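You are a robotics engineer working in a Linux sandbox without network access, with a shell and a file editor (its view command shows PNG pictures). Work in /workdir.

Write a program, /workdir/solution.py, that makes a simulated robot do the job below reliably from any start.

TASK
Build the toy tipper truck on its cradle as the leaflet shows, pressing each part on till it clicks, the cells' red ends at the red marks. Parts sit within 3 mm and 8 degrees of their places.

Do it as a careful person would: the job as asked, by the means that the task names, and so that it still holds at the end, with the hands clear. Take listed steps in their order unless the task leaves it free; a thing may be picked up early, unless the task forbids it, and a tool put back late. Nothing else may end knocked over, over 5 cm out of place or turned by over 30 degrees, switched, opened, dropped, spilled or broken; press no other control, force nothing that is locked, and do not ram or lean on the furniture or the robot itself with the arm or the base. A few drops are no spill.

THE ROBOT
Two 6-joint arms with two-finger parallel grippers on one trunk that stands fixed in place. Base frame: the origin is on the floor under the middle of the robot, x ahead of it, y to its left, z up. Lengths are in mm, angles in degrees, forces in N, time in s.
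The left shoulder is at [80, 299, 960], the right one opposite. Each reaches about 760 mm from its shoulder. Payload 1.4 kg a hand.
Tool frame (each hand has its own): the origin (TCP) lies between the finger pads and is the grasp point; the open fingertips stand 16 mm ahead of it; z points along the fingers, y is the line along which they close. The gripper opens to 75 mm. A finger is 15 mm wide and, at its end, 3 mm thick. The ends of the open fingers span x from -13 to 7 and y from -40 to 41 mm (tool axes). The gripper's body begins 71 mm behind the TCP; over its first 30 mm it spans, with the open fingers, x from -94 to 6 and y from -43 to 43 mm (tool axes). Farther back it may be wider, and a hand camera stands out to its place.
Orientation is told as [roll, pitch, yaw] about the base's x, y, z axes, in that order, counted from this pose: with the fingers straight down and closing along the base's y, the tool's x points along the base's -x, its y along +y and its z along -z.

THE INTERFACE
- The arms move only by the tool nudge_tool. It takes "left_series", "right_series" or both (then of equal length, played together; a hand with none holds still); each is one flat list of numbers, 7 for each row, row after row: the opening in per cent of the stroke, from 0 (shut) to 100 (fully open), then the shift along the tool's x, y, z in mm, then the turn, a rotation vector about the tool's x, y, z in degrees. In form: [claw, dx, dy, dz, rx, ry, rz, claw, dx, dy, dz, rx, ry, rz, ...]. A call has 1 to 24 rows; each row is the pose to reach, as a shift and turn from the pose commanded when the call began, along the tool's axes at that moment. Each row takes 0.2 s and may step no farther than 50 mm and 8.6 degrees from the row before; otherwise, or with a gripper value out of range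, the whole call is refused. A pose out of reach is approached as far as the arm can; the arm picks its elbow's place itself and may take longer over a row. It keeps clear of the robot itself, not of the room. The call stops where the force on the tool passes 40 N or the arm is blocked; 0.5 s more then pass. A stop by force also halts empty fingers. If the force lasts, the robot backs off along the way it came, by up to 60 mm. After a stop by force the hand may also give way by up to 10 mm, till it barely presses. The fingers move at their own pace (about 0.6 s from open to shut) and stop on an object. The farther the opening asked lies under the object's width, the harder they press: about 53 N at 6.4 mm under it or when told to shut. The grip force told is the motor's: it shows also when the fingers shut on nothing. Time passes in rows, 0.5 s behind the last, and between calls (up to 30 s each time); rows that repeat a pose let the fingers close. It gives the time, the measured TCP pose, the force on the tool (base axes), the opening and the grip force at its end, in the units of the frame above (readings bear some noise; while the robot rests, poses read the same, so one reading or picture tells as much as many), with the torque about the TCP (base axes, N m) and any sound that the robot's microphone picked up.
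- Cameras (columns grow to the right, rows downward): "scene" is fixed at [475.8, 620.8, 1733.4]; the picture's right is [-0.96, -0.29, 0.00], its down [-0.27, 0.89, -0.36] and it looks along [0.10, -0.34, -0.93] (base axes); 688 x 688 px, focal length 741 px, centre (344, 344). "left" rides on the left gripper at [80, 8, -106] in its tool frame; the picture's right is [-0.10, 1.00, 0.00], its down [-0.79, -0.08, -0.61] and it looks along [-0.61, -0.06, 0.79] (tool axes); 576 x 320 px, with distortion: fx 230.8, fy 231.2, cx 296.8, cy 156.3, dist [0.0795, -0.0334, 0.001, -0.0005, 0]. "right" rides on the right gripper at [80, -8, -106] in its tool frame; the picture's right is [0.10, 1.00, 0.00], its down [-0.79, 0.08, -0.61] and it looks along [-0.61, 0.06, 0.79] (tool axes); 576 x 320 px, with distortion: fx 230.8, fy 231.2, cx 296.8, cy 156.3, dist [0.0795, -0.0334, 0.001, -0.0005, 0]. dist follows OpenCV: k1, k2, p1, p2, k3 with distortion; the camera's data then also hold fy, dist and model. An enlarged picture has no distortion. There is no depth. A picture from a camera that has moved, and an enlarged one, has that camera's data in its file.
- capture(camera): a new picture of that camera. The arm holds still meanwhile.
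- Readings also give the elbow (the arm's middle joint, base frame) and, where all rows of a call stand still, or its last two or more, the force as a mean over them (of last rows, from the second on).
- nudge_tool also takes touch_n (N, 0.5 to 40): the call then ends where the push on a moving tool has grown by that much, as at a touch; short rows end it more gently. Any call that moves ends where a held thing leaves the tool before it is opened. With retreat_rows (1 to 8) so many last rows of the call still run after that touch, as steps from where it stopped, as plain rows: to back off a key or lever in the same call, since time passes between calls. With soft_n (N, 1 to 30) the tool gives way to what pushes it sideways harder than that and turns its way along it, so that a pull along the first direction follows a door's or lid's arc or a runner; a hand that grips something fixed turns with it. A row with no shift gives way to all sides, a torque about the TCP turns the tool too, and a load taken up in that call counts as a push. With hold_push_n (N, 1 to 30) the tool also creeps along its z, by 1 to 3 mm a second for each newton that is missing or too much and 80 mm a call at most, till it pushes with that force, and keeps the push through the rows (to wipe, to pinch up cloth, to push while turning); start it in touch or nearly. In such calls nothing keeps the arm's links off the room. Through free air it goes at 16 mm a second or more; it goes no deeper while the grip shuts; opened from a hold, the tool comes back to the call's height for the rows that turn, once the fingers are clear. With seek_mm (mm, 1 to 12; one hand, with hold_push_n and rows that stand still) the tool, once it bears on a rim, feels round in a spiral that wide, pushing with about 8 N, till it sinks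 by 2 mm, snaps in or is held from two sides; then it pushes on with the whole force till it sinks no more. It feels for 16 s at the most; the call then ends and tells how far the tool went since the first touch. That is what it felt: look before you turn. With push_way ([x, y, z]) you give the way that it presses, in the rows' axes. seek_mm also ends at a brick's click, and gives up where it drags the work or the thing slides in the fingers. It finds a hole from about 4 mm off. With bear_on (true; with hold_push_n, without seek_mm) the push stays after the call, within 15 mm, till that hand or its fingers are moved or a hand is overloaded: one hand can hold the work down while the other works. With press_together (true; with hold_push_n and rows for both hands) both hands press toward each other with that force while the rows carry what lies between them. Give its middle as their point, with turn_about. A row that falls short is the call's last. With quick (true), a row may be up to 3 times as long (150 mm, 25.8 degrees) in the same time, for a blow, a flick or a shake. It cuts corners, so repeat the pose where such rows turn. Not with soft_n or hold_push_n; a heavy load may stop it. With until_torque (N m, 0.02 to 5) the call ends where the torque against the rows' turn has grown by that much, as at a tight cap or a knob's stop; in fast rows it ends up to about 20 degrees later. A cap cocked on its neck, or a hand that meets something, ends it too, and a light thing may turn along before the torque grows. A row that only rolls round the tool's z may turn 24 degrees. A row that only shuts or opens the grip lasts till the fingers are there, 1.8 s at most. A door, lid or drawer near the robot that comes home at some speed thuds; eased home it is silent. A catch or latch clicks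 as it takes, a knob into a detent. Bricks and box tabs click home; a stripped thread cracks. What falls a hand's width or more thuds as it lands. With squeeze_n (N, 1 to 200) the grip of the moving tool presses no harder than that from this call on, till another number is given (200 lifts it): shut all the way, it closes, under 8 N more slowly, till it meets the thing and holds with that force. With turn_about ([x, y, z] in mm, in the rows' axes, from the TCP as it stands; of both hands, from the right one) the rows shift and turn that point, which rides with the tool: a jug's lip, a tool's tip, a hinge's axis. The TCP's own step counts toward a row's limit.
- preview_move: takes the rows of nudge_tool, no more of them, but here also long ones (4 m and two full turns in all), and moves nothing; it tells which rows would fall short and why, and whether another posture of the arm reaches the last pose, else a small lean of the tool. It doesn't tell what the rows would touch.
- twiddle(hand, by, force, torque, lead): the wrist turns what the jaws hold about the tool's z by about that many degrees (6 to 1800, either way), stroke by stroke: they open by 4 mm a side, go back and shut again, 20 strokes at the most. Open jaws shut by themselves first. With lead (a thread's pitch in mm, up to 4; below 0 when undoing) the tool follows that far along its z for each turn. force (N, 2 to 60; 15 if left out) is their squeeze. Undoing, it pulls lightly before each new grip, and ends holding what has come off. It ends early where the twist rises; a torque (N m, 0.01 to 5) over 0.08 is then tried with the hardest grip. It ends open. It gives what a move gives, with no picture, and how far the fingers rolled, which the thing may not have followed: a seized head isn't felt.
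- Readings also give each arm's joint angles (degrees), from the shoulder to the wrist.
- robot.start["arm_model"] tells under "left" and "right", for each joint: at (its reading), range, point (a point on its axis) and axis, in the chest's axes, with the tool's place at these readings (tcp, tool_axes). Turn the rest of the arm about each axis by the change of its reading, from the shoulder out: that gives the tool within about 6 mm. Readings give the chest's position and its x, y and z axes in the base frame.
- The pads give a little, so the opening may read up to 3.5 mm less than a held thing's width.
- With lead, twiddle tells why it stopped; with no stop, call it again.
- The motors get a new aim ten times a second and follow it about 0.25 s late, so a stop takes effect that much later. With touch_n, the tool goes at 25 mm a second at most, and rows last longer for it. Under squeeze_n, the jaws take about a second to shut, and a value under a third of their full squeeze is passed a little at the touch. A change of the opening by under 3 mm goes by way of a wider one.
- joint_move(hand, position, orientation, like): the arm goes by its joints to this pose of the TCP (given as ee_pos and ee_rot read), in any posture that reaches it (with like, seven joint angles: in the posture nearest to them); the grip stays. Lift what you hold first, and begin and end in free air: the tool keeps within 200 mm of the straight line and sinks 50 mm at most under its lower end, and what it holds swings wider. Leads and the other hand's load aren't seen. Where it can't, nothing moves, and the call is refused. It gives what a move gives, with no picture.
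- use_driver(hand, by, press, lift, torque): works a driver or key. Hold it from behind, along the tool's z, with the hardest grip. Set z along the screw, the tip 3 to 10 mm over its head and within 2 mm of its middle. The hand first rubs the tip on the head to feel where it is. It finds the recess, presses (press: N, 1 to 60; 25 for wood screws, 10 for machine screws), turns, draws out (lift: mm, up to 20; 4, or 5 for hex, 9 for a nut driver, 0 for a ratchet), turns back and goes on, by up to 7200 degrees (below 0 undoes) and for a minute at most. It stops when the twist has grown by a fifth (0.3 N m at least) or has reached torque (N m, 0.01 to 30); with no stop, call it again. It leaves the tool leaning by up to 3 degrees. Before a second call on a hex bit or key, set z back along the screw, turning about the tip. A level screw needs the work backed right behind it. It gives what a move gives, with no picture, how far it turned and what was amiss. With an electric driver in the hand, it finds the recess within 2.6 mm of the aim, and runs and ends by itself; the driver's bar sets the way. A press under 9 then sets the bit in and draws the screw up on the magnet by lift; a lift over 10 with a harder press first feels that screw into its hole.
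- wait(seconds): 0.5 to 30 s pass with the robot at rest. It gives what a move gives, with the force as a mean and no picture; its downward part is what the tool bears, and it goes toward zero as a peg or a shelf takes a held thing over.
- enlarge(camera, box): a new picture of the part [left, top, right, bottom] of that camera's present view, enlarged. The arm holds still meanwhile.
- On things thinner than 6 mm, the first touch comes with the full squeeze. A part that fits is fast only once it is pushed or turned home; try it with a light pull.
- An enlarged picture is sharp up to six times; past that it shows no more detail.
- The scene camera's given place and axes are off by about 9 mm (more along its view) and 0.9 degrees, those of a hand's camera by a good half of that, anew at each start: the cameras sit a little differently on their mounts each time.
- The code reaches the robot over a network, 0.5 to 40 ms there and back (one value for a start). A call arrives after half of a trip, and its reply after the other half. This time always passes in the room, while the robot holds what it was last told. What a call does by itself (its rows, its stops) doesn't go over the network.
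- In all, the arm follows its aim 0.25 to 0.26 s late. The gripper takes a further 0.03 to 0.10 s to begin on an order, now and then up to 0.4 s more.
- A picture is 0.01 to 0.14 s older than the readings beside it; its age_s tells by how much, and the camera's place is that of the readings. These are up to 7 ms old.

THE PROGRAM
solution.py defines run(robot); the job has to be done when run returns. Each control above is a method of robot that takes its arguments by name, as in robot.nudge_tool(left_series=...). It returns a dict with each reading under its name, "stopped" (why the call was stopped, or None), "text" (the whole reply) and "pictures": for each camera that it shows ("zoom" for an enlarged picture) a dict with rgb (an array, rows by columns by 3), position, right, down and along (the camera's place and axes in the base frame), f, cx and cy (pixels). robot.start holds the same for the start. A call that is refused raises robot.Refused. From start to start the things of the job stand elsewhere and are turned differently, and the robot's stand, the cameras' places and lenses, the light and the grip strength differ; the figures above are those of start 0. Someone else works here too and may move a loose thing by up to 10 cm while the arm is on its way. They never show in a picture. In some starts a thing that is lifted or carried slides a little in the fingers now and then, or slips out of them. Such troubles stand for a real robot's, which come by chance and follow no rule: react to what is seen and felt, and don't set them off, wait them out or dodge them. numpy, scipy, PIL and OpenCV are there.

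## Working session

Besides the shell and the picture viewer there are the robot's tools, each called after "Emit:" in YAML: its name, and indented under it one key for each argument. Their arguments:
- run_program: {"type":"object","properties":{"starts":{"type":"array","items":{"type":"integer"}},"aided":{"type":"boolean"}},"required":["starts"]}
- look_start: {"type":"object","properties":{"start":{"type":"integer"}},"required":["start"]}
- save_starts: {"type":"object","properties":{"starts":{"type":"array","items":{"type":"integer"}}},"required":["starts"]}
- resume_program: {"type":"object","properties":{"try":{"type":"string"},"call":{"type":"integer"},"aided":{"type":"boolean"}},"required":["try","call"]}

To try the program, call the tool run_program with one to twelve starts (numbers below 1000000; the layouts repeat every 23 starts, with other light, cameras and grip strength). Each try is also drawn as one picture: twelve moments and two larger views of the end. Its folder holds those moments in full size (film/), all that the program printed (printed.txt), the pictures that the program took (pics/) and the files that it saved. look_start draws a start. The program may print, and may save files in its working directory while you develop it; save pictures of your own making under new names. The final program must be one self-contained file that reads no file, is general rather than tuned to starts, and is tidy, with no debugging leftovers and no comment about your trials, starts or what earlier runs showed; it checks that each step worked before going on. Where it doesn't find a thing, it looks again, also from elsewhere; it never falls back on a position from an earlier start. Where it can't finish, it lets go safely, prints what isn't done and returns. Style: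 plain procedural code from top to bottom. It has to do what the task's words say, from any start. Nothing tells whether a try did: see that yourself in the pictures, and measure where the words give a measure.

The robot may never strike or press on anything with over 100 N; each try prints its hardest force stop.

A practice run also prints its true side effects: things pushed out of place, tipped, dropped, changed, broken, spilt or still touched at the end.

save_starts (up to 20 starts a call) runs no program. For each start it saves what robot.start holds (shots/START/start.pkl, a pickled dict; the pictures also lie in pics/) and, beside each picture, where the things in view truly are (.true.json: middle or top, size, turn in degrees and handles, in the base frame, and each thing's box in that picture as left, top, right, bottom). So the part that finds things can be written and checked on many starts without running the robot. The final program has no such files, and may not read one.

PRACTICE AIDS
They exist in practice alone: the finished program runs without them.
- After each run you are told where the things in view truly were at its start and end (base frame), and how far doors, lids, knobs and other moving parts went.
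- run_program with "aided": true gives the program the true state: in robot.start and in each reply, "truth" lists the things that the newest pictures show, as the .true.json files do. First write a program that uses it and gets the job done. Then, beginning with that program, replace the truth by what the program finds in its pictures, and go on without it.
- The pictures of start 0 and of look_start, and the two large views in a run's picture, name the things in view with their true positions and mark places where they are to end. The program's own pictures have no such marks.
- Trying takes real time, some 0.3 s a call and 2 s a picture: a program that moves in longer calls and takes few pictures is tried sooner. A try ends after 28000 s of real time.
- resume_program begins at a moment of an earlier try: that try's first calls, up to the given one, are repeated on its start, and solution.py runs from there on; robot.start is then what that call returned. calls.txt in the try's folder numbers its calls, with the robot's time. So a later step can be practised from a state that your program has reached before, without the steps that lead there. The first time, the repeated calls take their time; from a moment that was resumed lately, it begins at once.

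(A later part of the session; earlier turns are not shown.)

```bash
cd /workdir && cat src/5_look.py src/6_plan.py
```

```text
# ---------------------------------------------------------------- looking

BODY = box(-94, 8, -65, 65, -120, -60)


def joined(things):
    return shape([apply(thing.pose, solid) for thing in things for solid in KINDS[thing.name].form.solids])


def truck(job):
    return [thing for thing in job.things if thing.fitted]


def look(job, points, camera="left"):
    """An enlarged picture that takes in these points, and what hides things in it."""
    lens, tool = job.robot.start["pictures"][camera], tool_pose(job)
    pose, least = (tool @ job.eye, 0.3) if camera == "left" else (job.scene, 0.2)
    size = np.array(lens["rgb"].shape[1::-1])
    local = apply(inv(pose), points)
    pixels = ([lens["cx"], lens["cy"]] + 1.03 * lens["f"] * local[:, :2] / local[:, 2:].clip(20)).clip(0, size)
    half = size * np.clip(((np.ptp(pixels, axis=0) + 30) / size).max(), least, 1) / 2
    middle = ((pixels.min(0) + pixels.max(0)) / 2).clip(half, size - half)
    frame = np.r_[middle - half, middle + half].round().astype(int).tolist()
    view = make_view(job.robot.enlarge(camera=camera, box=frame)["pictures"]["zoom"], job.balance[camera])
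    view.pose = pose
    if job.held:
        job.held.pose = tool @ job.in_hand
    view.hand = (shape(finger_solids(job.width) + carriage_solids(job.width) + [BODY]), tool)
    return block(job, view, [])


def block(job, view, leave_out):
    """The view with the hand and all things but these as what may hide something."""
    view.blockers = [view.hand] + [(KINDS[thing.name].form, thing.pose) for thing in others(job, *leave_out)]
    return view


def others(job, *things):
    return [thing for thing in job.things if not thing.lost and all(thing is not t for t in things)]


def calibrate_eye(job):
    """Find how the camera sits on the hand from how the fingers show in it."""
    sights = []
    for opening in (STROKE, 45, 22):
        jaws(job, opening)
        view = look(job, apply(tool_pose(job), box(-10, 10, -opening / 2 - 8, opening / 2 + 8, -25, 22)))
        view.pose, view.blockers = job.eye, []
        sights.append((shape(finger_solids(job.width)), view))
    result = fit(sights, np.eye(4), (7, 5, 7, 0.4, 0.4, 0.4))
    if result.share > 0.3:
        job.eye = inv(result.pose) @ job.eye
    return result.share > 0.3


def locate_hand(job, view):
    """Correct the arm's errors by how the cradle and the truck show in a view (a Kalman step)."""
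    tool = tool_pose(job)
    pivot = shift(*tool[:3, 3])
    job.doubt += np.diag(np.r_[np.full(6, 0.1), np.zeros(12)] ** 2)
    rates = np.transpose([gap(tool, tool_pose(job, errors=job.errors + 0.01 * e)) / 0.01 for e in np.eye(18)])
    spread = np.linalg.cholesky(rates @ job.doubt @ rates.T)
    result = fit([(joined(truck(job)), block(job, view, truck(job)))], np.eye(4), spread, pivot)
    if result.share < 0.22:
        return False
    gain = job.doubt @ rates.T @ inv(spread).T
    job.errors = job.errors + gain @ result.state
    job.doubt -= gain @ (np.eye(6) - inv(result.information)) @ gain.T
    view.pose, view.hand = tool_pose(job) @ job.eye, (view.hand[0], tool_pose(job))
    if job.held:
        job.held.pose[:] = tool_pose(job) @ job.in_hand
    return True


def corners(things, margin=0):
    """The corners of boxes round things."""
    return np.vstack([apply(t.pose, box(*np.c_[KINDS[t.name].low - margin, KINDS[t.name].high + margin].ravel()))
                      for t in things])


def locate_truck(job, view):
    """Correct the arm's errors, and follow the truck through the play that it has in the cradle."""
    if not locate_hand(job, view):
        raise Trouble("the truck doesn't show as it should")
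    parts = truck(job)[1:]
    if parts:
        result = fit([(joined(parts), block(job, view, parts))], np.eye(4), (0.5, 0.5, 0, 0, 0, 0.3), parts[0].pose)
        for part in parts:
            part.pose[:] = result.pose @ part.pose


def locate(job, view, thing, spread, pivot=None):
    return fit([(KINDS[thing.name].form, block(job, view, [thing]))], thing.pose, spread, pivot)


def locate_held(job, view):
    """Find how the held thing lies between the fingers; it may have slid or turned there."""
    tool = tool_pose(job)
    askew = 10 if job.held.name == "beacon" else 1.5
    kept, slid = (locate(job, view, job.held, spread, tool @ shift(z=8))
                  for spread in ((0.6, 0.4, 0.6, 0.5, 0.8, 0.5), (4, 0.8, 4, askew, 9, askew)))
    result = slid if slid.share > kept.share + 0.08 else kept
    if result.share < 0.22:
        raise Trouble(f"the {job.held.name} doesn't show in the fingers")
    job.held.pose[:] = result.pose
    job.in_hand = inv(tool) @ result.pose


def right_way_round(view, pose):
    """A wheel's pose, turned round if need be: its hole is darker than the face round it, its hub is lighter."""
    side = np.sign(apply(inv(pose), view.pose[:3, 3])[1])
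    rings = (round_bar(1, (0, 0), *((8 * side, r) for r in radii)) for radii in ((0, 0.6, 1.2), (5, 7, 9, 10.5)))
    middle, face = (np.percentile(view.rgb[cells_of(view, project(view, apply(pose, ring)))][:, :2].mean(1), 15)
                    for ring in rings)
    return pose if (middle < 0.95 * face) == (side > 0) else pose @ turn(z=180)


# ---------------------------------------------------------------- keeping clear

FINGER_SKIN = np.vstack([skin(finger_solids(0)[:1], 3), skin(finger_solids(0)[1:2], 7), skin(carriage_solids(0)[:1], 14)])
BODY_SKIN = skin([BODY, box(-80, -10, -35, 35, -200, -120)], 16)
CAMERA_SKIN = skin([box(-13, 13, -13, 13, -27, 0)], 7)
TABLE = np.array([0, 0, 1, 0])
LEAFLET = np.array([0, -0.866, 0.5, 54])  # the plane that the leaflet leans behind


def hand_skin(job, width):
    finger = FINGER_SKIN + [0, width / 2, 0]
    return np.vstack([finger, finger * [1, -1, 1], BODY_SKIN, apply(job.eye, CAMERA_SKIN)])


def clearance(tools, points, things, most=20, planes=(TABLE, LEAFLET)):
    """For each tool pose, how far points that ride on the tool keep from table, leaflet and things."""
    least = np.full(len(tools), float(most))
    for plane in planes:
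        local = plane @ tools
        least = np.minimum(least, (local[:, :3] @ points.T).min(1) + local[:, 3])
    for thing in things:
        form = KINDS[thing.name].form
        middle = (form.corners.min(0) + form.corners.max(0)) / 2
        radius = length(form.corners - middle).max() + most
        poses = inv(thing.pose) @ tools
        centres = apply(inv(poses), [middle])[:, 0]
        pose, point = np.nonzero((centres ** 2).sum(1)[:, None] - 2 * centres @ points.T + (points ** 2).sum(1) < radius ** 2)
        local = np.einsum("nij,nj->ni", poses[pose, :3, :3], points[point]) + poses[pose, :3, 3]
        np.minimum.at(least, pose, distance(local, form, most))
    return least


def raised(job, joints, height):
    """Joint angles that have the tool higher, and leaning more if they must."""
    for lean in (0, 6, 12, 20, 30):
        tool = tool_pose(job, joints)
        axis = np.cross(tool[:3, 3] - apply(job.base, job.arm.points[0]), [0, 0, 1])
        goal = shift(*tool[:3, 3] + [0, 0, height]) @ from_six(np.r_[0, 0, 0, lean * axis / length(axis)]) @ shift(*-tool[:3, 3]) @ tool
        higher, room = reach(job, goal, joints)
        if room > 1:
            return higher
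    return joints - [0, height / 9, 0, 0, 0, 0]


def travel(job, goal):
    """Go to joint angles, by as low a way as keeps the hand and what it holds clear of everything."""
    points = hand_skin(job, job.width)
    if job.held:
        points = np.vstack([points, apply(job.in_hand, KINDS[job.held.name].skin)])
    heights = (0, 30, 60, 100, 150)
    ups, downs = ([raised(job, joints, h) if h else joints for h in heights] for joints in (job.joints, goal))
    ways = []
    for up, down in sorted(np.ndindex(5, 5), key=sum):
        corners = [job.joints, ups[up], downs[down], goal]
        legs = [np.linspace(a, b, int(length((b - a) * [10, 9, 7, 4, 4, 2]) / 18) + 2)[1:]
                for a, b in zip(corners, corners[1:]) if abs(a - b).max() > 0.01]
        tools = tool_pose(job, np.vstack([job.joints] + legs))
        clear = clearance(tools, points, others(job, job.held))
        wanted = np.minimum(16, np.minimum(*(clear[k] - 3 + 0.2 * length((tools - tools[k])[:, :3, 3]) for k in (0, -1))))
        ways.append(((clear - wanted).min(), legs))
        if ways[-1][0] >= 0:
            break
    for leg in max(ways, key=lambda way: way[0])[1]:
        follow(job, np.vstack([leg[1:-1:2], leg[-1]]))
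    jump(job, job.joints)


def approach(job, goal, offset):
    """Travel to a tool pose shifted by an offset, or by as much of it as the arm reaches."""
    travel(job, line(job, shift(*offset) @ goal, goal, None, 2)[0])


def hand_pose(anchor, azimuth, tilt, roll=0):
    """The tool pose that has the fingertips' lower corner at the anchor. The fingers lean from straight down
    by tilt toward the azimuth, and that plane is rolled about the azimuth's line."""
    return shift(*anchor) @ turn(z=azimuth) @ turn(x=roll) @ turn(y=180 - tilt) @ shift(-6.5, 0, -16)


def grips(name, far=False):
    """Ways to hold a kind of thing: the tool's poses in its frame, the widths between the pads and demerits.
    With far, also those that reach farthest and serve only to fetch it nearer."""
    def ways(width, anchors, azimuths, tilts, best, twist=0, roll=0, demerit=0.0):
        return [(turn(z=azimuth) @ hand_pose((-back, side, height), twist, tilt, roll), width,
                 demerit + abs(tilt - best) / 25 + (twist + roll) / 20 + k / 5)
                for k, (back, side, height) in enumerate(anchors) for azimuth in azimuths for tilt in tilts]

    if name == "chassis":
        found = (ways(54, [(50, 0, 8)], [180], range(10, 55, 4), 24)
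                 + ways(54, [(10, 0, 6)], [0], range(0, 49, 4), 20, demerit=1))
    elif name == "axle":
        found = ways(30, [(6, 0, 8.5)], [0, 180], range(20, 53, 4), 28)
    elif name == "gearbox":
        found = (ways(26, [(-1, 0, 12.5), (3, 0, 12.5)], [180], range(0, 57, 4), 36)
                 + ways(26, [(6, 0, 12.5)], [0], range(0, 49, 4), 20))
    elif name == "cell":
        found = ways(14, [(5, 0, -3.5)], [0, 180], range(-12, 49, 4), 24)
    elif name == "cover":
        found = ways(54, [(6, 0, 9)], [0, 180], range(10, 59, 4), 30)
    elif name == "wheel":
        found = (ways(44, [(4, 0, -5), (0, 0, -5), (-3, 0, -5)], [90, -90], range(16, 57, 4), 30)
                 + ways(44, [(-5.5, 0, -5), (-8, 0, -5)], [90, -90], range(40, 57, 4), 40, demerit=0.6))
    elif name == "cab":
        found = (ways(52, [(4, 0, 30)], [180, 0], range(10, 67, 4), 34)
                 + ways(52, [(16, 0, 30)], [180], range(50, 67, 2), 34))
    elif name == "bed":
        found = ways(58, [(0, 0, 14), (20, 0, 16), (40, 0, 22)], [180], range(10, 63, 4), 34)
        found += far * ways(3, [(39, 27.5, 33)], [180], range(40, 69, 2), 40, demerit=1)
        for twist in far * (0, 12, 24):
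            found += ways(3, [(6, -59.5, 33)], [90], range(40, 69, 2), 40, twist=twist, demerit=1)
    else:
        found = ways(16, [(3, 0, 4)], range(-45, 46, 15), range(12, 53, 4), 28)
        for roll, back, height in far * ((0, 3, 6), (0, 0, 7.5), (12, 0, 7.5), (18, 0, 7.5), (24, 0, 7.5), (29, 0, 8)):
            found += ways(16, [(back, 0, height)], [-0.8 * roll], np.arange(50, 59, 0.5), 28, roll=roll, demerit=1 - back / 5)
    return [np.array(column) for column in zip(*found)]


def squared(grip):
    """A grip as it is once the pads have turned flat faces square to themselves."""
    pad, across = apply(grip, [3, 0, 10]), grip[:3, 1]
    return shift(*pad) @ from_six(np.r_[0, 0, 0, np.degrees(np.cross(across, across.round()))]) @ shift(*-pad) @ grip


def rate(job, thing, tools, widths, spare, way=DOWN, force=0):
    """A mark in mm for how well the hand can hold a thing at these tool poses, having come along a way."""
    joints, room = reach(job, tools)
    for k in np.flatnonzero(room > 0) if force else ():
        pushing = joints[k] + push_lead(job, joints[k], force * way)
        room[k] = min(room[k], (pushing - job.arm.limits[0]).min(), (job.arm.limits[1] - pushing).min())
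    before, room_before = reach(job, shift(*-18 * way) @ tools, joints)
    elbow = np.minimum(joints, before)[:, 2]  # a nearly straight arm moves coarsely
    marks = np.min([room, room_before + 3, (elbow - 21) / 8], 0).clip(max=8)
    for width in set(widths):
        points = hand_skin(job, min(width + spare, STROKE))
        for back in (0, 14):
            some = np.flatnonzero((widths == width) & (marks > -4))
            clear = clearance(shift(*-back * way) @ tools[some], points, others(job, thing), 8)
            marks[some] = np.minimum(marks[some], clear)
    return marks


def merit(*marks):
    """One figure for several marks: the least counts most, and little is gained past 3 mm."""
    return np.minimum(np.min(np.broadcast_arrays(*marks), 0), 3) + 0.05 * sum(marks)


def seat_pose(seat, offset=np.eye(4)):
    """Where a part is to be; an offset is taken about its origin, along the axes of what it sits on."""
    return seat.on.pose @ shift(*seat.place) @ offset @ seat.turned


def rate_seats(job, thing, seats, poses, widths):
    """A mark for each seat and each grip."""
    return np.array([rate(job, thing, seat_pose(seat) @ poses, widths, 3, seat.way, seat.most) for seat in seats])


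def resting_places(job, thing):
    """Free places to set a thing down: the holders of its kind, or spots on the table where parts lay."""
    obstacles = others(job, thing)
    if KINDS[thing.name].rest:
        places = [other.home @ turn(z=angle) for other in job.things if other.name == thing.name for angle in (0, 180)]
        obstacles = [other for other in obstacles if other.name != "holder"]
    else:
        spots = [other.home[:2, 3] for other in job.things[1:] if not KINDS[other.name].rest and other.name != "holder"]
        spots.sort(key=lambda spot: length(spot - apply(job.base, job.arm.points[0])[:2]))
        places = [shift(*spot) @ turn(z=angle) for spot in spots[:4] for angle in range(0, 360, 12)]
    places = np.array(places)
    free = clearance(places, KINDS[thing.name].skin, obstacles, 12, [LEAFLET])
    return places[free >= free.max() - 3]


def staging(job, thing, seats, poses, widths):
    """For each of these grips, the merit and the pose of the best place to set the thing down,
    from where it can be taken anew for a seat."""
    next_poses, next_widths, demerits = grips(thing.name)
    seated = rate_seats(job, thing, seats, next_poses, next_widths).max(0)
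    places = resting_places(job, thing)
    again = np.max([merit(rate(job, thing, places @ next_poses[k], next_widths[[k] * len(places)], 12), seated[k])
                    - demerits[k] for k in np.argsort(demerits - merit(seated))[:4]], 0)
    places, again = (values[np.argsort(-again)[:240 // len(poses)]] for values in (places, again))
    merits = np.array([again + merit(rate(job, thing, places @ pose, np.full(len(places), width), 12))
                       for pose, width in zip(poses, widths)])
    return merits.max(1), places[merits.argmax(1)]


def choose_grip(job, thing, seats):
    """The best grip for a thing where it lies, its width, and whether it also serves at a seat."""
    poses, widths, demerits = grips(thing.name)
    here = rate(job, thing, thing.pose @ poses, widths, 12)
    seated = rate_seats(job, thing, seats, poses, widths).max(0)
    direct = merit(here, seated) - demerits
    best = direct.argmax()
    if min(here[best], seated[best]) > 0.5 and direct[best] > (merit(8, seated) - demerits).max() - 2:
        return poses[best], widths[best], True
    poses, widths, demerits = grips(thing.name, far=True)
    here = rate(job, thing, thing.pose @ poses, widths, 12)
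    if here.max() < -2:
        raise Trouble(f"the hand can't get at the {thing.name}")
    if thing.name == "beacon":
        return poses[(merit(here) - demerits).argmax()], widths[0], False
    some = np.flatnonzero(here > min(here.max() - 0.7, 3))
    some = some[::len(some) // 12 + 1]
    later = staging(job, thing, seats, poses[some], widths[some])[0]
    best = some[(merit(here[some]) - 0.5 * demerits[some] + later).argmax()]
    return poses[best], widths[best], False
```

```bash
cd /workdir && cat src/7_survey.py src/8_job.py src/9_run.py
```

```text
# ---------------------------------------------------------------- finding the things on the table

TABLE_HEIGHTS = (750, 800, 700, 850, 650)
WORK_AREA = np.mgrid[-380:351:4, -260:81:4, 0:1].reshape(3, -1).T
PLAINEST_FIRST = ("cell", "bed", "cab", "cover", "beacon", "axle", "chassis", "wheel", "gearbox")
ASIDE_OF_TABLE = shift(150, 520, 1000) @ turn(z=60) @ turn(y=180)


def new_thing(name, pose=None):
    """A thing of the job. Without a pose it counts as lost till it is found."""
    return SimpleNamespace(name=name, pose=pose, home=pose, lost=pose is None, fitted=False, taken=False)


def balance_colours(job, view, camera):
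    spots = np.array([spot for _, spot in KINDS["cradle"].spots])
    shown = spots[in_sight(view, spots, [view.hand])]
    if len(shown):
        job.balance[camera] = CRADLE_COLOUR / np.median(view.rgb[cells_of(view, project(view, shown))], 0).clip(60)


def find_cradle(job):
    """Find the cradle with the scene camera and make its frame the one that places are told in."""
    view = make_view(job.robot.capture(camera="scene")["pictures"]["scene"])
    places = np.mgrid[150:900:5, -500:1000:5, 0:1].reshape(3, -1).T
    places = places[length(places[:, :2] - job.arm.points[0, :2]) < 780]
    found = (pose for height in TABLE_HEIGHTS
             for score, pose in detect(view, "cradle", places + [0, 0, height], 1) if score > 1.12)
    pose, job.scene = next(found, None), view.pose
    if pose is None:
        raise Trouble("the cradle doesn't show")
    if apply(inv(pose), job.arm.points[0])[1] > 0:
        pose = pose @ turn(z=180)
    view = look(job, corners([new_thing("cradle", pose)], 40), "scene")
    sight = apply(inv(pose), view.pose[:3, 3])
    spread = np.diag([3.0, 3, 0, 0, 0, 2])
    spread[:3, 2] = 25 * sight / length(sight)
    job.base = inv(fit([(KINDS["cradle"].form, view)], pose, spread[:, [0, 1, 2, 5]]).pose)
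    job.scene = view.pose = job.base @ view.pose
    view.hand = (view.hand[0], tool_pose(job))
    balance_colours(job, view, "scene")
    job.things[0].pose, job.things[0].lost, job.things[0].fitted = np.eye(4), False, True


def best_way_round(view, name, pose, spread):
    """Fit a thing as it is thought to lie and turned round: the best score of edges and colours, and that pose."""
    middle = shift(*(KINDS[name].low + KINDS[name].high) / 2)
    angles = dict(cover=(0, 90), cab=(0, 90, 180, 270), wheel=(0,)).get(name, range(0, KINDS[name].period, 180))
    fits = [fit([(KINDS[name].form, view)], pose @ middle @ turn(z=angle) @ inv(middle), spread) for angle in angles]
    score, pose = max(((f.share + colour_share(view, name, f.pose), f.pose) for f in fits), key=lambda pair: pair[0])
    return score, right_way_round(view, pose) if name == "wheel" else pose


def spot(job, view, camera, thing):
    """Look for a lost thing in a view of the table, and make sure of it in a closer one."""
    places = WORK_AREA + [0, 0, KINDS[thing.name].rest]
    for other in (other for other in others(job) if other.name != "holder"):
        local, size = apply(inv(other.pose), places), KINDS[other.name]
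        places = places[((local < size.low - 6) | (local > size.high + 6))[:, :2].any(1)]
    best = 1.0
    for _, pose in detect(block(job, view, []), thing.name, places, 3):
        close = look(job, corners([new_thing(thing.name, pose)], 20), camera)
        score, pose = best_way_round(close, thing.name, pose, (2, 2, 0, 0, 0, 3 * (KINDS[thing.name].period > 1)))
        if thing.name == "beacon":
            outward = pose[:3, 3] - apply(job.base, job.arm.points[0])
            pose = shift(*pose[:3, 3]) @ turn(z=np.degrees(np.arctan2(outward[1], outward[0])))
        if score > best:
            best, thing.pose, thing.lost = score, pose, False
        if best > 1.2:
            break


def spot_lost(job, camera):
    view = look(job, WORK_AREA, camera)
    for thing in sorted((t for t in job.things if t.lost), key=lambda t: PLAINEST_FIRST.index(t.name)):
        spot(job, view, camera, thing)


def step_aside(job):
    travel(job, solve(job.arm, ASIDE_OF_TABLE, job.joints)[0])


def survey(job):
    """Find the lost things: with the scene camera, and failing that with the hand's, from several places."""
    step_aside(job)
    spot_lost(job, "scene")
    for anchor, azimuth, tilt in (((30, -190, 130), 110, 5), ((-110, -130, 130), 150, 25), ((200, -130, 130), 90, 0)):
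        if any(thing.lost for thing in job.things):
            travel(job, reach(job, hand_pose(anchor, azimuth, tilt))[0])
            spot_lost(job, "left")


def find_hand(job):
    """Learn how the hand truly stands by looking at the cradle from several sides."""
    seen = 0
    for anchor, azimuth, tilt in (((30, -65, 150), 115, 15), ((0, -10, 110), 110, 25),
                                  ((-30, 0, 110), 180, 35), ((40, -30, 100), 75, 40)):
        travel(job, reach(job, hand_pose(anchor, azimuth, tilt))[0])
        view = look(job, corners(truck(job), 10 if seen else 60))
        if locate_hand(job, view):
            if not seen and len(truck(job)) == 1:
                balance_colours(job, view, "left")
            seen += 1
    if seen < 2:
        raise Trouble("the hand's camera doesn't see the cradle")
# ---------------------------------------------------------------- handling the parts

TRIES = 24
FORCES = (3, 6, 10, 14, 19)
ASIDE = np.array([(0, 0), (1.2, 0), (-1.2, 0), (0, 1.2), (0, -1.2), (2.5, 0), (-2.5, 0)])


def seat(on, place, depth, angle=0, spin=0, way=DOWN, tight=0, most=19, entry=((np.eye(4), (0, 0, 0)),)):
    """depth: how far the part goes in along its way; tight: how much of that it goes only when pressed;
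    most: the greatest force; entry: the offsets from the seat that the part passes, and the forces there."""
    return SimpleNamespace(on=on, place=place, depth=depth, turned=turn(y=spin, z=angle), way=np.array(way, float),
                           tight=tight, most=most, entry=entry)


def seats_for(job, name):
    """The free seats for a kind of part, as the leaflet shows them."""
    on = {thing.name: thing for thing in truck(job)}
    chassis = on.get("chassis")
    low_end_first = [(shift(-3, 0, 4) @ turn(y=8), (0, 0, -1)), (shift(1, 0, 3) @ turn(y=8), (2, 0, -2)),
                     (shift(1, 0, 3) @ turn(y=8), (5, 0, -2)), (np.eye(4), (4, 0, -3))]
    seats = dict(
        chassis=[seat(on["cradle"], (0, 0, 40), 7, most=6)],
        axle=[seat(chassis, (60, 0, 3), 10, angle, entry=[(shift(0.7), (0, 0, 0))]) for angle in (0, 180)],
        gearbox=[seat(chassis, (-62, 0, 3), 10)],
        cell=[seat(chassis, (10.5, y, 16), 7, angle, entry=low_end_first) for y, angle in ((-10.6, 0), (10.6, 180))],
        cover=[seat(chassis, (10.5, 0, 7), 10, angle, entry=[(shift(0.7), (0, 0, 0))]) for angle in (0, 180)],
        wheel=[seat(chassis, (x, 37 * side, 10), 10, 90 + 90 * side, spin, (0, -side, 0), tight=8, most=14)
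               for x in (60, -62) for side, spin in ((-1, 0), (1, 0), (1, -7), (1, -14))],
        cab=[seat(chassis, (66, 0, 18), 7)],
        bed=[seat(chassis, (-30, 0, 28), 7)],
        beacon=[seat(on.get("cab"), (-5, 0, 50), 6, 125)])[name]
    return [s for s in seats if all(length((seat_pose(s) - t.pose)[:3, 3]) > 5 for t in truck(job) if t.name == name)]


def find(job, thing):
    """Look at a loose thing with the hand's camera and tell how far it lies from where it was thought to be."""
    view = look(job, corners([thing], 14))
    result = locate(job, view, thing, (6, 6, 2.5, 0.8, 0.8, 4 * (KINDS[thing.name].period > 1)))
    if result.share < 0.33:
        thing.lost = True
        raise Trouble(f"the {thing.name} isn't where it was")
    pose = right_way_round(view, result.pose) if thing.name == "wheel" else result.pose
    moved, thing.pose = gap(pose, thing.pose), pose
    return max(length(moved[:3]), length(moved[3:]))


def grasp(job, thing, grip, width, squeeze):
    """Close the fingers on a thing. Gives False where it lies so far off that the grip has to be chosen anew."""
    height = corners([thing])[:, 2].max() - apply(thing.pose @ grip, [6.5, 0, 16])[2]
    jaws(job, min(width + 16, STROKE))
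    travel(job, raised(job, line(job, thing.pose @ grip, thing.pose @ grip, None, 1)[0], height + 22))
    if find(job, thing) > 14:
        return False
    follow(job, line(job, shift(z=height + 14) @ thing.pose @ grip, thing.pose @ grip, job.joints, 6)[:1])
    allowed = 1.6 if thing.name == "beacon" else 2.6
    for _ in range(4):
        settle(job, thing.pose @ grip, DOWN, 0.6 * allowed, 0.6 * allowed)
        if find(job, thing) > 14:
            raise Trouble(f"the {thing.name} was moved")
        if length(gap(thing.pose @ grip, tool_pose(job))[:3]) < allowed:
            break
    jaws(job, 0, squeeze_n=squeeze)
    if not width - 4 < job.width < width + 3 or job.width < 0.6:
        raise Trouble(f"the fingers didn't close on the {thing.name}")
    if not thing.taken:
        thing.home, thing.taken = thing.pose.copy(), True
    off = from_six(to_six(inv(tool_pose(job)) @ thing.pose @ grip) * [1, 0, 1, 0, 1, 0])
    job.in_hand = off @ inv(grip if thing.name == "beacon" else squared(grip))
    job.held, job.held_width = thing, job.width
    return True


def look_at_held(job):
    job.held.pose = tool_pose(job) @ job.in_hand
    locate_held(job, look(job, corners([job.held], 8)))


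def let_go(job, spare):
    """Ease off, open the fingers by so much, or less where they have no room, and lift the hand away."""
    while spare > 5 and clearance(tool_pose(job)[None], hand_skin(job, job.width + spare), others(job, job.held))[0] < 1.5:
        spare -= 2
    send(job, [job.joints])
    job.held = None
    jaws(job, job.width + spare)
    follow(job, [raised(job, job.joints, height) for height in (10, 20, 30, 40)])


def press(job, goal, lead, force):
    joints = reach(job, goal, job.joints)[0]
    send(job, [joints + lead + push_lead(job, joints, np.array(force, float))], touching=True)


def go_in(job, start, goal, lead):
    send(job, line(job, start, goal, job.joints, 4) + lead, touching=True)


def set_down(job, place):
    thing = job.held
    approach(job, place @ inv(job.in_hand), -27 * DOWN)
    look_at_held(job)
    goal = place @ inv(job.in_hand)
    lead = settle(job, shift(z=9) @ goal, DOWN, 1.2, 3.5)
    go_in(job, shift(z=9) @ goal, goal, lead)
    press(job, goal, lead, 2 * DOWN)
    thing.pose = place.copy()
    let_go(job, 14)


def draw_near(job):
    """Slide the held thing over the table toward the arm."""
    toward = (apply(job.base, job.arm.points[0]) - job.held.pose[:3, 3]) * [1, 1, 0]
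    step = shift(*50 * toward / length(toward))
    job.held.pose = step @ job.held.pose
    glide(job, shift(z=1.5) @ step @ tool_pose(job))
    let_go(job, 14)


def present_grip(job):
    return inv(job.in_hand)[None], np.array([job.held_width])


def offer(job, seat, aside):
    """Bring the held part to just before its seat, by eye. Gives that tool pose and the lead that met it."""
    def before(distance):
        return shift(*aside - seat.way * (seat.depth + distance)) @ seat_pose(seat, seat.entry[0][0]) @ inv(job.in_hand)

    if length(gap(before(5), tool_pose(job))[:3]) > 16:
        approach(job, before(5), -7 * seat.way - 9 * DOWN)
        locate_truck(job, look(job, corners(truck(job))))
    lead = None
    for allowed in (0, 1.1, 1.4, 1.8, 99):
        near = corners([job.held], 8)
        view = look(job, np.vstack([near, apply(seat_pose(seat) @ inv(job.held.pose), near)]))
        locate_held(job, view)
        locate_truck(job, view)
        if rate_seats(job, job.held, [seat], *present_grip(job))[0, 0] < -1.5:
            raise Trouble(f"the {job.held.name} lies badly in the fingers")
        miss = gap(before(5), tool_pose(job))
        if length(np.cross(miss[:3], seat.way)) < allowed and length(miss[3:]) < 2 * allowed:
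            break
        lead = settle(job, before(5), seat.way, 0.8, 3.5)
    return before(5), lead


def press_home(job, seat, misses):
    """Put the held part in its seat and press, harder and harder, till it clicks.
    After misses it aims a little aside, mostly along the line of sight, where the eye judges worst."""
    sight = (seat_pose(seat) @ inv(job.in_hand) @ job.eye - seat_pose(seat))[:3, 3]
    across = np.cross(sight, seat.way) / length(np.cross(sight, seat.way))
    aside = ASIDE[misses] @ np.array([np.cross(seat.way, across), across])
    job.clicked = False
    start, lead = offer(job, seat, aside)
    goals = [shift(*aside) @ seat_pose(seat, offset) @ inv(job.in_hand) for offset, _ in seat.entry]
    go_in(job, start, shift(*-seat.tight * seat.way) @ goals[0], lead)
    for goal, (_, force) in zip(goals, seat.entry):
        if any(force):
            press(job, goal, lead, force)
    for force in FORCES:
        miss = gap(goals[-1], tool_pose(job))[:3]
        astray = seat.tight and length(np.cross(miss, seat.way)) > 2.2 + 0.15 * force
        if job.clicked or force > seat.most or astray or (force > 6 and miss @ seat.way > seat.depth + 1):
            break
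        press(job, shift(*-seat.way * max(miss @ seat.way - 1.5, 0)) @ goals[-1], lead, force * (seat.way + 0.1 * DOWN))


def how_far_out(job, seat):
    """How far the held part, as the picture shows it, stands off its seat."""
    tool = tool_pose(job)
    view = look(job, corners([job.held], 25))
    seen = fit([(joined(truck(job)), block(job, view, truck(job)))], np.eye(4), (4, 4, 4, 1.2, 1.2, 1.2), shift(*tool[:3, 3]))
    return length((job.held.pose - seen.pose @ seat_pose(seat))[:3, 3])


def poke(job, thing):
    """Press on the top of a part that lies in its seat, with the shut fingertips."""
    place = apply(thing.pose, dict(cab=(-15, 0, 50), bed=(0, 0, 9.4)).get(thing.name, (0, 0, KINDS[thing.name].high[2])))
    tools = np.array([hand_pose(place, azimuth, tilt) for azimuth in range(90, 181, 30) for tilt in range(20, 60, 10)])
    marks = rate(job, None, shift(z=4) @ tools, np.zeros(len(tools)), 0, DOWN, 19)
    goal = tools[(marks - 3 * length(tools[:, :2, 2])).argmax()]
    jaws(job, 0)
    approach(job, goal, -24 * DOWN)
    lead = settle(job, shift(z=7) @ goal, DOWN, 1.5, 3.5)
    go_in(job, shift(z=7) @ goal, goal, lead)
    for force in FORCES:
        if not job.clicked:
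            press(job, goal, lead, force * DOWN)
    let_go(job, 0)


def sits(job, thing, seat):
    """Whether a look shows the part in its seat. Its pose becomes the one that is seen."""
    jaws(job, STROKE)
    thing.pose = seat_pose(seat)
    locate_truck(job, look(job, corners(truck(job) + [thing])))
    thing.pose = seat_pose(seat)
    result = locate(job, look(job, corners([thing], 15)), thing, (3, 3, 3, 3, 3, 3))
    off = gap(result.pose, thing.pose)
    thing.pose = result.pose
    return result.share > 0.25 and length(off[:3]) < 2.5 and length(off[3:]) < (2.5 if thing.name == "chassis" else 8)


def recover(job):
    """After trouble: free the hand and lift it."""
    if not job.held:
        job.opening = min(job.width + 10, STROKE)
        send(job, [job.joints])
    follow(job, [raised(job, job.joints, height) for height in (15, 30, 45)])
    jump(job, job.joints)


def mount(job, thing):
    """Fit one part to the truck, with as many tries as it takes, within reason."""
    final, misses, troubled = False, 0, False
    for _ in range(TRIES):
        try:
            if troubled:
                troubled = False
                recover(job)
            if thing.lost:
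                survey(job)
            if thing.lost:
                break
            seats = seats_for(job, thing.name)
            if not job.held:
                grip, width, final = choose_grip(job, thing, seats)
                misses = 0
                by_the_tips = thing.name == "beacon" and not final
                if not grasp(job, thing, grip, width, 6 if by_the_tips else 50):
                    continue
                if by_the_tips:
                    draw_near(job)
                    continue
                follow(job, [raised(job, job.joints, 25)])
                look_at_held(job)
            marks = rate_seats(job, thing, seats, *present_grip(job))[:, 0]
            if not final or marks.max() < -1.5 or misses >= len(ASIDE):
                set_down(job, staging(job, thing, seats, *present_grip(job))[1][0])
                continue
            seat = seats[marks.argmax()]
            press_home(job, seat, misses)
            if not job.clicked and (seat.tight or how_far_out(job, seat) > 3):
                misses += 1
                glide(job, shift(*-seat.way * (seat.depth + 10)) @ seat_pose(seat) @ inv(job.in_hand))
                continue
            let_go(job, 10)
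            if not job.clicked and sits(job, thing, seat):
                if thing.name == "chassis":
                    thing.fitted = True
                    return
                poke(job, thing)
            if job.clicked:
                thing.pose, thing.fitted = seat_pose(seat), True
                return
        except (Trouble, job.robot.Refused) as trouble:
            print(f"{thing.name}: {trouble}")
            troubled = True
    raise Trouble(f"the {thing.name} can't be {'found' if thing.lost else 'fitted'}")


# ---------------------------------------------------------------- the job


def make_job(robot):
    """All that is known of the arm, the cameras and the things, as it stands at the start."""
    doubt = np.r_[1, 1.5, 1.5, 1.5, 1.5, 1.5, 15, 15, 18, 0.3, 0.3, 1.2, 2, 2, 2, 0.5, 0.5, 0.5]
    job = SimpleNamespace(robot=robot, arm=make_arm(robot.start, "left"), base=np.eye(4), errors=np.zeros(18),
                          doubt=np.diag(doubt ** 2), opening=STROKE, held=None, clicked=False,
                          balance=dict(scene=1, left=1), things=[new_thing(name) for name in ["cradle"] + PARTS])
    take_readings(job, robot.start)
    job.command = job.joints
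    job.eye = inv(tool_pose(job)) @ make_view(robot.start["pictures"]["left"]).pose
    return job


def get_ready(job):
    """Take the hands out of the scene camera's way, find the things, and learn the hand's errors."""
    job.robot.joint_move(hand="right", position=[260, -250, 1020], orientation=[0, 0, 0],
                         like=job.robot.start["right_joint angles"])
    jump(job, solve(job.arm, ASIDE_OF_TABLE, job.joints)[0])
    find_cradle(job)
    spot_lost(job, "scene")
    for tilt in (40, 30, 50):
        travel(job, reach(job, hand_pose((20, -10, 150), 90, tilt))[0])
        if calibrate_eye(job):
            break
    find_hand(job)
    if any(thing.lost for thing in job.things):
        survey(job)
    job.things += [new_thing("holder", shift(*thing.pose[:2, 3])) for thing in others(job) if KINDS[thing.name].rest]
    for thing in others(job):
        thing.home = thing.pose.copy()


def build_truck(job):
    for name in PARTS:
        loose = [thing for thing in job.things if thing.name == name and not thing.fitted]
        if loose:
            mount(job, min(loose, key=lambda thing: np.inf if thing.lost else thing.pose[:2, 3] @ [0.1, 1]))


def leave(job):
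    """Put down what the hand still holds, and take the hand away."""
    if job.held:
        recover(job)
        set_down(job, staging(job, job.held, seats_for(job, job.held.name), *present_grip(job))[1][0])
    if truck(job):
        step_aside(job)


def run(robot):
    job = make_job(robot)
    for steps in ((get_ready, build_truck), (leave,)):
        try:
            for step in steps:
                step(job)
        except (Trouble, robot.Refused) as trouble:
            print(trouble)
    left = [thing.name for thing in job.things if thing.name in PARTS and not thing.fitted]
    print("Not fitted: " + ", ".join(left) if left else "The truck is built.")
```

```bash
cd /workdir && cat dev/wrap.py dev/x3.py build.py lg.sh m.sh dev/ed.py; ls runs | tail -20; ls runs/031_start9 | head -30
```

```text
import pickle,time,os,copy
np.set_printoptions(suppress=True,precision=1,linewidth=220)
WB0=shift(601,175.8,748)@turn(z=-135)
DEV=SimpleNamespace(calls=0,pics=0,job=None,overlays=True,verbose=True,last=None,t0=time.time(),truth=None,log=[])
import builtins
def print(*a,**k):
    s=' '.join(map(str,a))
    if os.path.basename(os.getcwd()).count('_start'):
        open('log.txt','a').write(s+'\n')
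        if not s.startswith((' ','==')): builtins.print(f'[{DEV.calls}]',s[:150])
    else: builtins.print(*a,**k)
class Proxy:
    def __init__(s,r): s.r=r;s.start=r.start;s.Refused=r.Refused
    def __getattr__(s,n):
        def f(**k):
            DEV.calls+=1;o=getattr(s.r,n)(**k)
            if 'truth' in o: DEV.truth=o['truth']
            t=[l for l in o['text'].split('\n') if not l.startswith(('left_','right_','clock','chest','left joints','right joints','truth','stops so far'))]
            if n not in('enlarge','capture') and (t or o['stopped']): print(f'  [{DEV.calls}]',(' | '.join(t) or o['stopped'])[:400])
            return o
        return f
def overlay(view,items,name,gamma=.7):
    im=(255*(view.rgb/255.)**gamma).astype(np.uint8)
    for form,pose in items:
        p,a=visible_edges(form,pose,view)
        if len(p)<5: continue
        px,an=image_edges(view,apply(pose,p),a@pose[:3,:3].T);n,m,ap=match_edges(view,px,an)
        for q,ok in zip(px,(abs(m)<1)&(ap<2.5)):
            x,y=int(q[0]),int(q[1]);im[y:y+2,x:x+2]=(0,255,0) if ok else (255,0,255)
    cv2.putText(im,name,(4,14),0,.5,(255,255,0),1);cv2.imwrite(name.split()[0]+'.jpg',im[...,::-1])
_fit=fit
def fit(sights,pose,spread,pivot=None):
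    import sys
    t=time.time();r=_fit(sights,pose,spread,pivot);who=sys._getframe(1).f_code.co_name
    if who not in('detect','<listcomp>','best_way_round'):
        DEV.pics+=1;d=gap(r.pose@inv(pose)@(pose if pivot is None else pivot),pose if pivot is None else pivot)
        if DEV.verbose: print(f'  o{DEV.pics:03d} {who} share {r.share:.2f} n {r.count} d {d} {time.time()-t:.1f}s')
        if DEV.overlays: overlay(sights[-1][1],[(sights[-1][0],r.pose)],f'o{DEV.pics:03d} {who} {r.share:.2f}')
    return r
def true_pose(t):
    n=t['name'].split()[-1];K=KINDS[n]
    p=shift(*apply(inv(WB0),t['centre']))@turn(z=t['yaw']+135)@shift(*-(K.low+K.high)/2)
    return n,p
def show_truth(job,*names):
    DEV.calls+=1;T=job.robot.r.capture(camera='scene').get('truth',[])
    for t in T:
        if t['name'].split()[-1] not in KINDS: continue
        n,p=true_pose(t)
        if n in names: print('  TRUE',n,p[:3,3],wrap(t['yaw']+135),'tilt',t['tilt'])
def snap(job,name,pt=None,w=115):
    c=job.robot.start['pictures']['scene'];d=apply(WB0,tool_pose(job)[:3,3] if pt is None else pt)-c['position']
    x,y=c['cx']+c['f']*(d@c['right'])/(d@c['along']),c['cy']+c['f']*(d@c['down'])/(d@c['along'])
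    cv2.imwrite(name+'.jpg',job.robot.enlarge(camera='scene',box=[int(x-w/2),int(y-w/2),int(x+w/2),int(y+w/2)])['pictures']['zoom']['rgb'][...,::-1])
def checkpoint(job,name):
    r=job.robot;job.robot=None;pickle.dump((job,r.start,DEV.calls,DEV.pics),open(f'ck_{name}.pkl','wb'));job.robot=r
    print(f'== CK {name} call {DEV.calls} clock {job.reply["clock"]} real {time.time()-DEV.t0:.0f}')
def restore(robot,path):
    job,start,DEV.calls,DEV.pics=pickle.load(open('/workdir/runs/'+path,'rb'));job.robot=Proxy(robot);job.robot.start=start
    return job
def aided_things(T):
    out=[SimpleNamespace(name='cradle',pose=np.eye(4),fitted=True)]
    for t in T:
        if t['name'].split()[-1] not in KINDS: continue
        n,p=true_pose(t);p[2,3]=KINDS[n].rest;out.append(SimpleNamespace(name=n,pose=p,fitted=False))
    return out
def traced(name,after):
    f=globals()[name]
    def g(job,*a,**k):
        n=DEV.calls;t=time.time();r=f(job,*a,**k);s=after(job,r,DEV.calls-n,*a)
        if s: print(f' {name}[{DEV.calls}]',s,f'{time.time()-t:.0f}s' if time.time()-t>8 else '')
        return r
    globals()[name]=g
def gdesc(G):
    z=G[:3,2];y=G[:3,1];az=np.degrees(np.arctan2(-y[0],y[1]));return f'N {apply(G,[6.5,0,16])} az {az:.0f} tilt {np.degrees(np.arctan2(z[0]*np.cos(np.radians(az))+z[1]*np.sin(np.radians(az)),-z[2])):.0f}'
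traced('choose_grip',lambda job,r,n,t,s:f'{t.name} at {t.pose[:3,3]} h {heading(t.pose):.0f}: {gdesc(r[0])} final {r[2]}')
traced('grasp',lambda job,r,n,t,G,w,s:f'{r} width {job.width} '+(f'in hand {to_six(job.in_hand@G)} q {job.joints}' if r else ''))
traced('draw_near',lambda job,r,n:'done')
traced('set_down',lambda job,r,n,p:f'{p[:3,3]} h {heading(p):.0f}')
traced('offer',lambda job,r,n,s,a:f'{n} calls aside {a} miss {gap(r[0],tool_pose(job))} q {job.joints}')
traced('press',lambda job,r,n,g,l,f:DEV.verbose and f'F {np.array(f)} off {-gap(g,tool_pose(job))} read {job.force}')
traced("press_home",lambda job,r,n,s,m:f'clicked {job.clicked} read {job.force}')
traced('how_far_out',lambda job,r,n,s:f'{r:.1f}')
traced('poke',lambda job,r,n,s:f'clicked {job.clicked}')
traced('sits',lambda job,r,n,t,s:f'{r} {gap(t.pose,seat_pose(s))}')
def true_rel(job,name):
    DEV.calls+=1;T=[(true_pose(t),t['tilt']) for t in job.robot.r.capture(camera='scene').get('truth',[]) if t['name'].split()[-1] in KINDS]
    c=[(p,k) for (n,p),k in T if n=='chassis']
    if c: print('  TRUE chassis',to_six(c[0][0])[[0,1,2,5]],c[0][1],[(n,str(to_six(inv(c[0][0])@p)[[0,1,2,5]]),k) for (n,p),k in T if n==name and p[2,3]>35])
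_mount=mount
def mount(job,t):
    try: _mount(job,t)
    finally:
        if job.robot.start.get('truth'): true_rel(job,t.name)
        checkpoint(job,t.name+str(sum(o.fitted and o.name==t.name for o in job.things)))
def part(job,n,k=0): return [t for t in job.things if t.name==n][k]
_bw=best_way_round
def best_way_round(view,name,pose,spread):
    r=_bw(view,name,pose,spread);print(f' spot {name} {r[0]:.2f} {r[1][:2,3]} h {heading(r[1]):.0f}');return r
_run=run
_ready=get_ready
def get_ready(job): _ready(job);checkpoint(job,'ready')
def resume(robot,path):
    job=restore(robot,path);take_readings(job,robot.start)
    try: build_truck(job)
    except Trouble as e: print(e)
    leave(job)
import sys,glob
src=''.join(open(f).read() for f in sorted(glob.glob('/workdir/src/*.py')))
if len(sys.argv)>1:
    src+='\n\n'+open('/workdir/dev/wrap.py').read()+'\n'
    for a in sys.argv[1:]: src+=(open(a).read() if a.endswith('.py') else a)+'\n'
open('/workdir/solution.py','w').write(src.rstrip()+'\n')
compile(src,'s','exec')
#!/bin/bash
# lg.sh RUN [from-pattern] [lines] : log without fit lines ; V=1 keeps them
f=/workdir/runs/$1/log.txt
if [ -n "$V" ]; then c="cat"; else c="grep -v ^..o[0-9]"; fi
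if [ -n "$2" ]; then $c $f | grep -A${3:-40} -m1 -e "$2" | cut -c1-190; else $c $f | cut -c1-190; fi
#!/bin/bash
# m.sh RUN cols scale files...
r=$1;c=$2;s=$3;shift 3;fs=();for f in "$@"; do fs+=($(ls /workdir/runs/$r/$f*)); done
python3 /workdir/mont.py /workdir/v/a.png $c $s "${fs[@]}"
import re
def sub(f,a,b,n=1):
    f='/workdir/src/'+f;s=open(f).read();assert a in s,(f,a);open(f,'w').write(s.replace(a,b) if n==0 else s.replace(a,b,n))
def fn(f,name,new):
    f='/workdir/src/'+f;s=open(f).read();i=s.index('def '+name+'(');j=re.search(r'\n\n\n|\n*\Z',s[i:]).start()+i
    open(f,'w').write(s[:i]+new.strip('\n')+s[j:])
029_start0
029_start1
029_start10
029_start11
029_start2
029_start3
029_start4
029_start5
029_start6
029_start7
029_start8
029_start9
030_start1
030_start28
030_start8
030_start9
031_start1
031_start3
031_start5
031_start9
calls.txt
ck_axle1.pkl
ck_cell1.pkl
ck_cell2.pkl
ck_chassis1.pkl
ck_cover1.pkl
ck_gearbox1.pkl
ck_ready.pkl
ck_wheel1.pkl
ck_wheel2.pkl
ck_wheel3.pkl
film
film.png
log.txt
o001.jpg
o002.jpg
o003.jpg
o004.jpg
o005.jpg
o006.jpg
o007.jpg
o008.jpg
o009.jpg
o010.jpg
o011.jpg
o012.jpg
o013.jpg
o014.jpg
o015.jpg
o016.jpg
```

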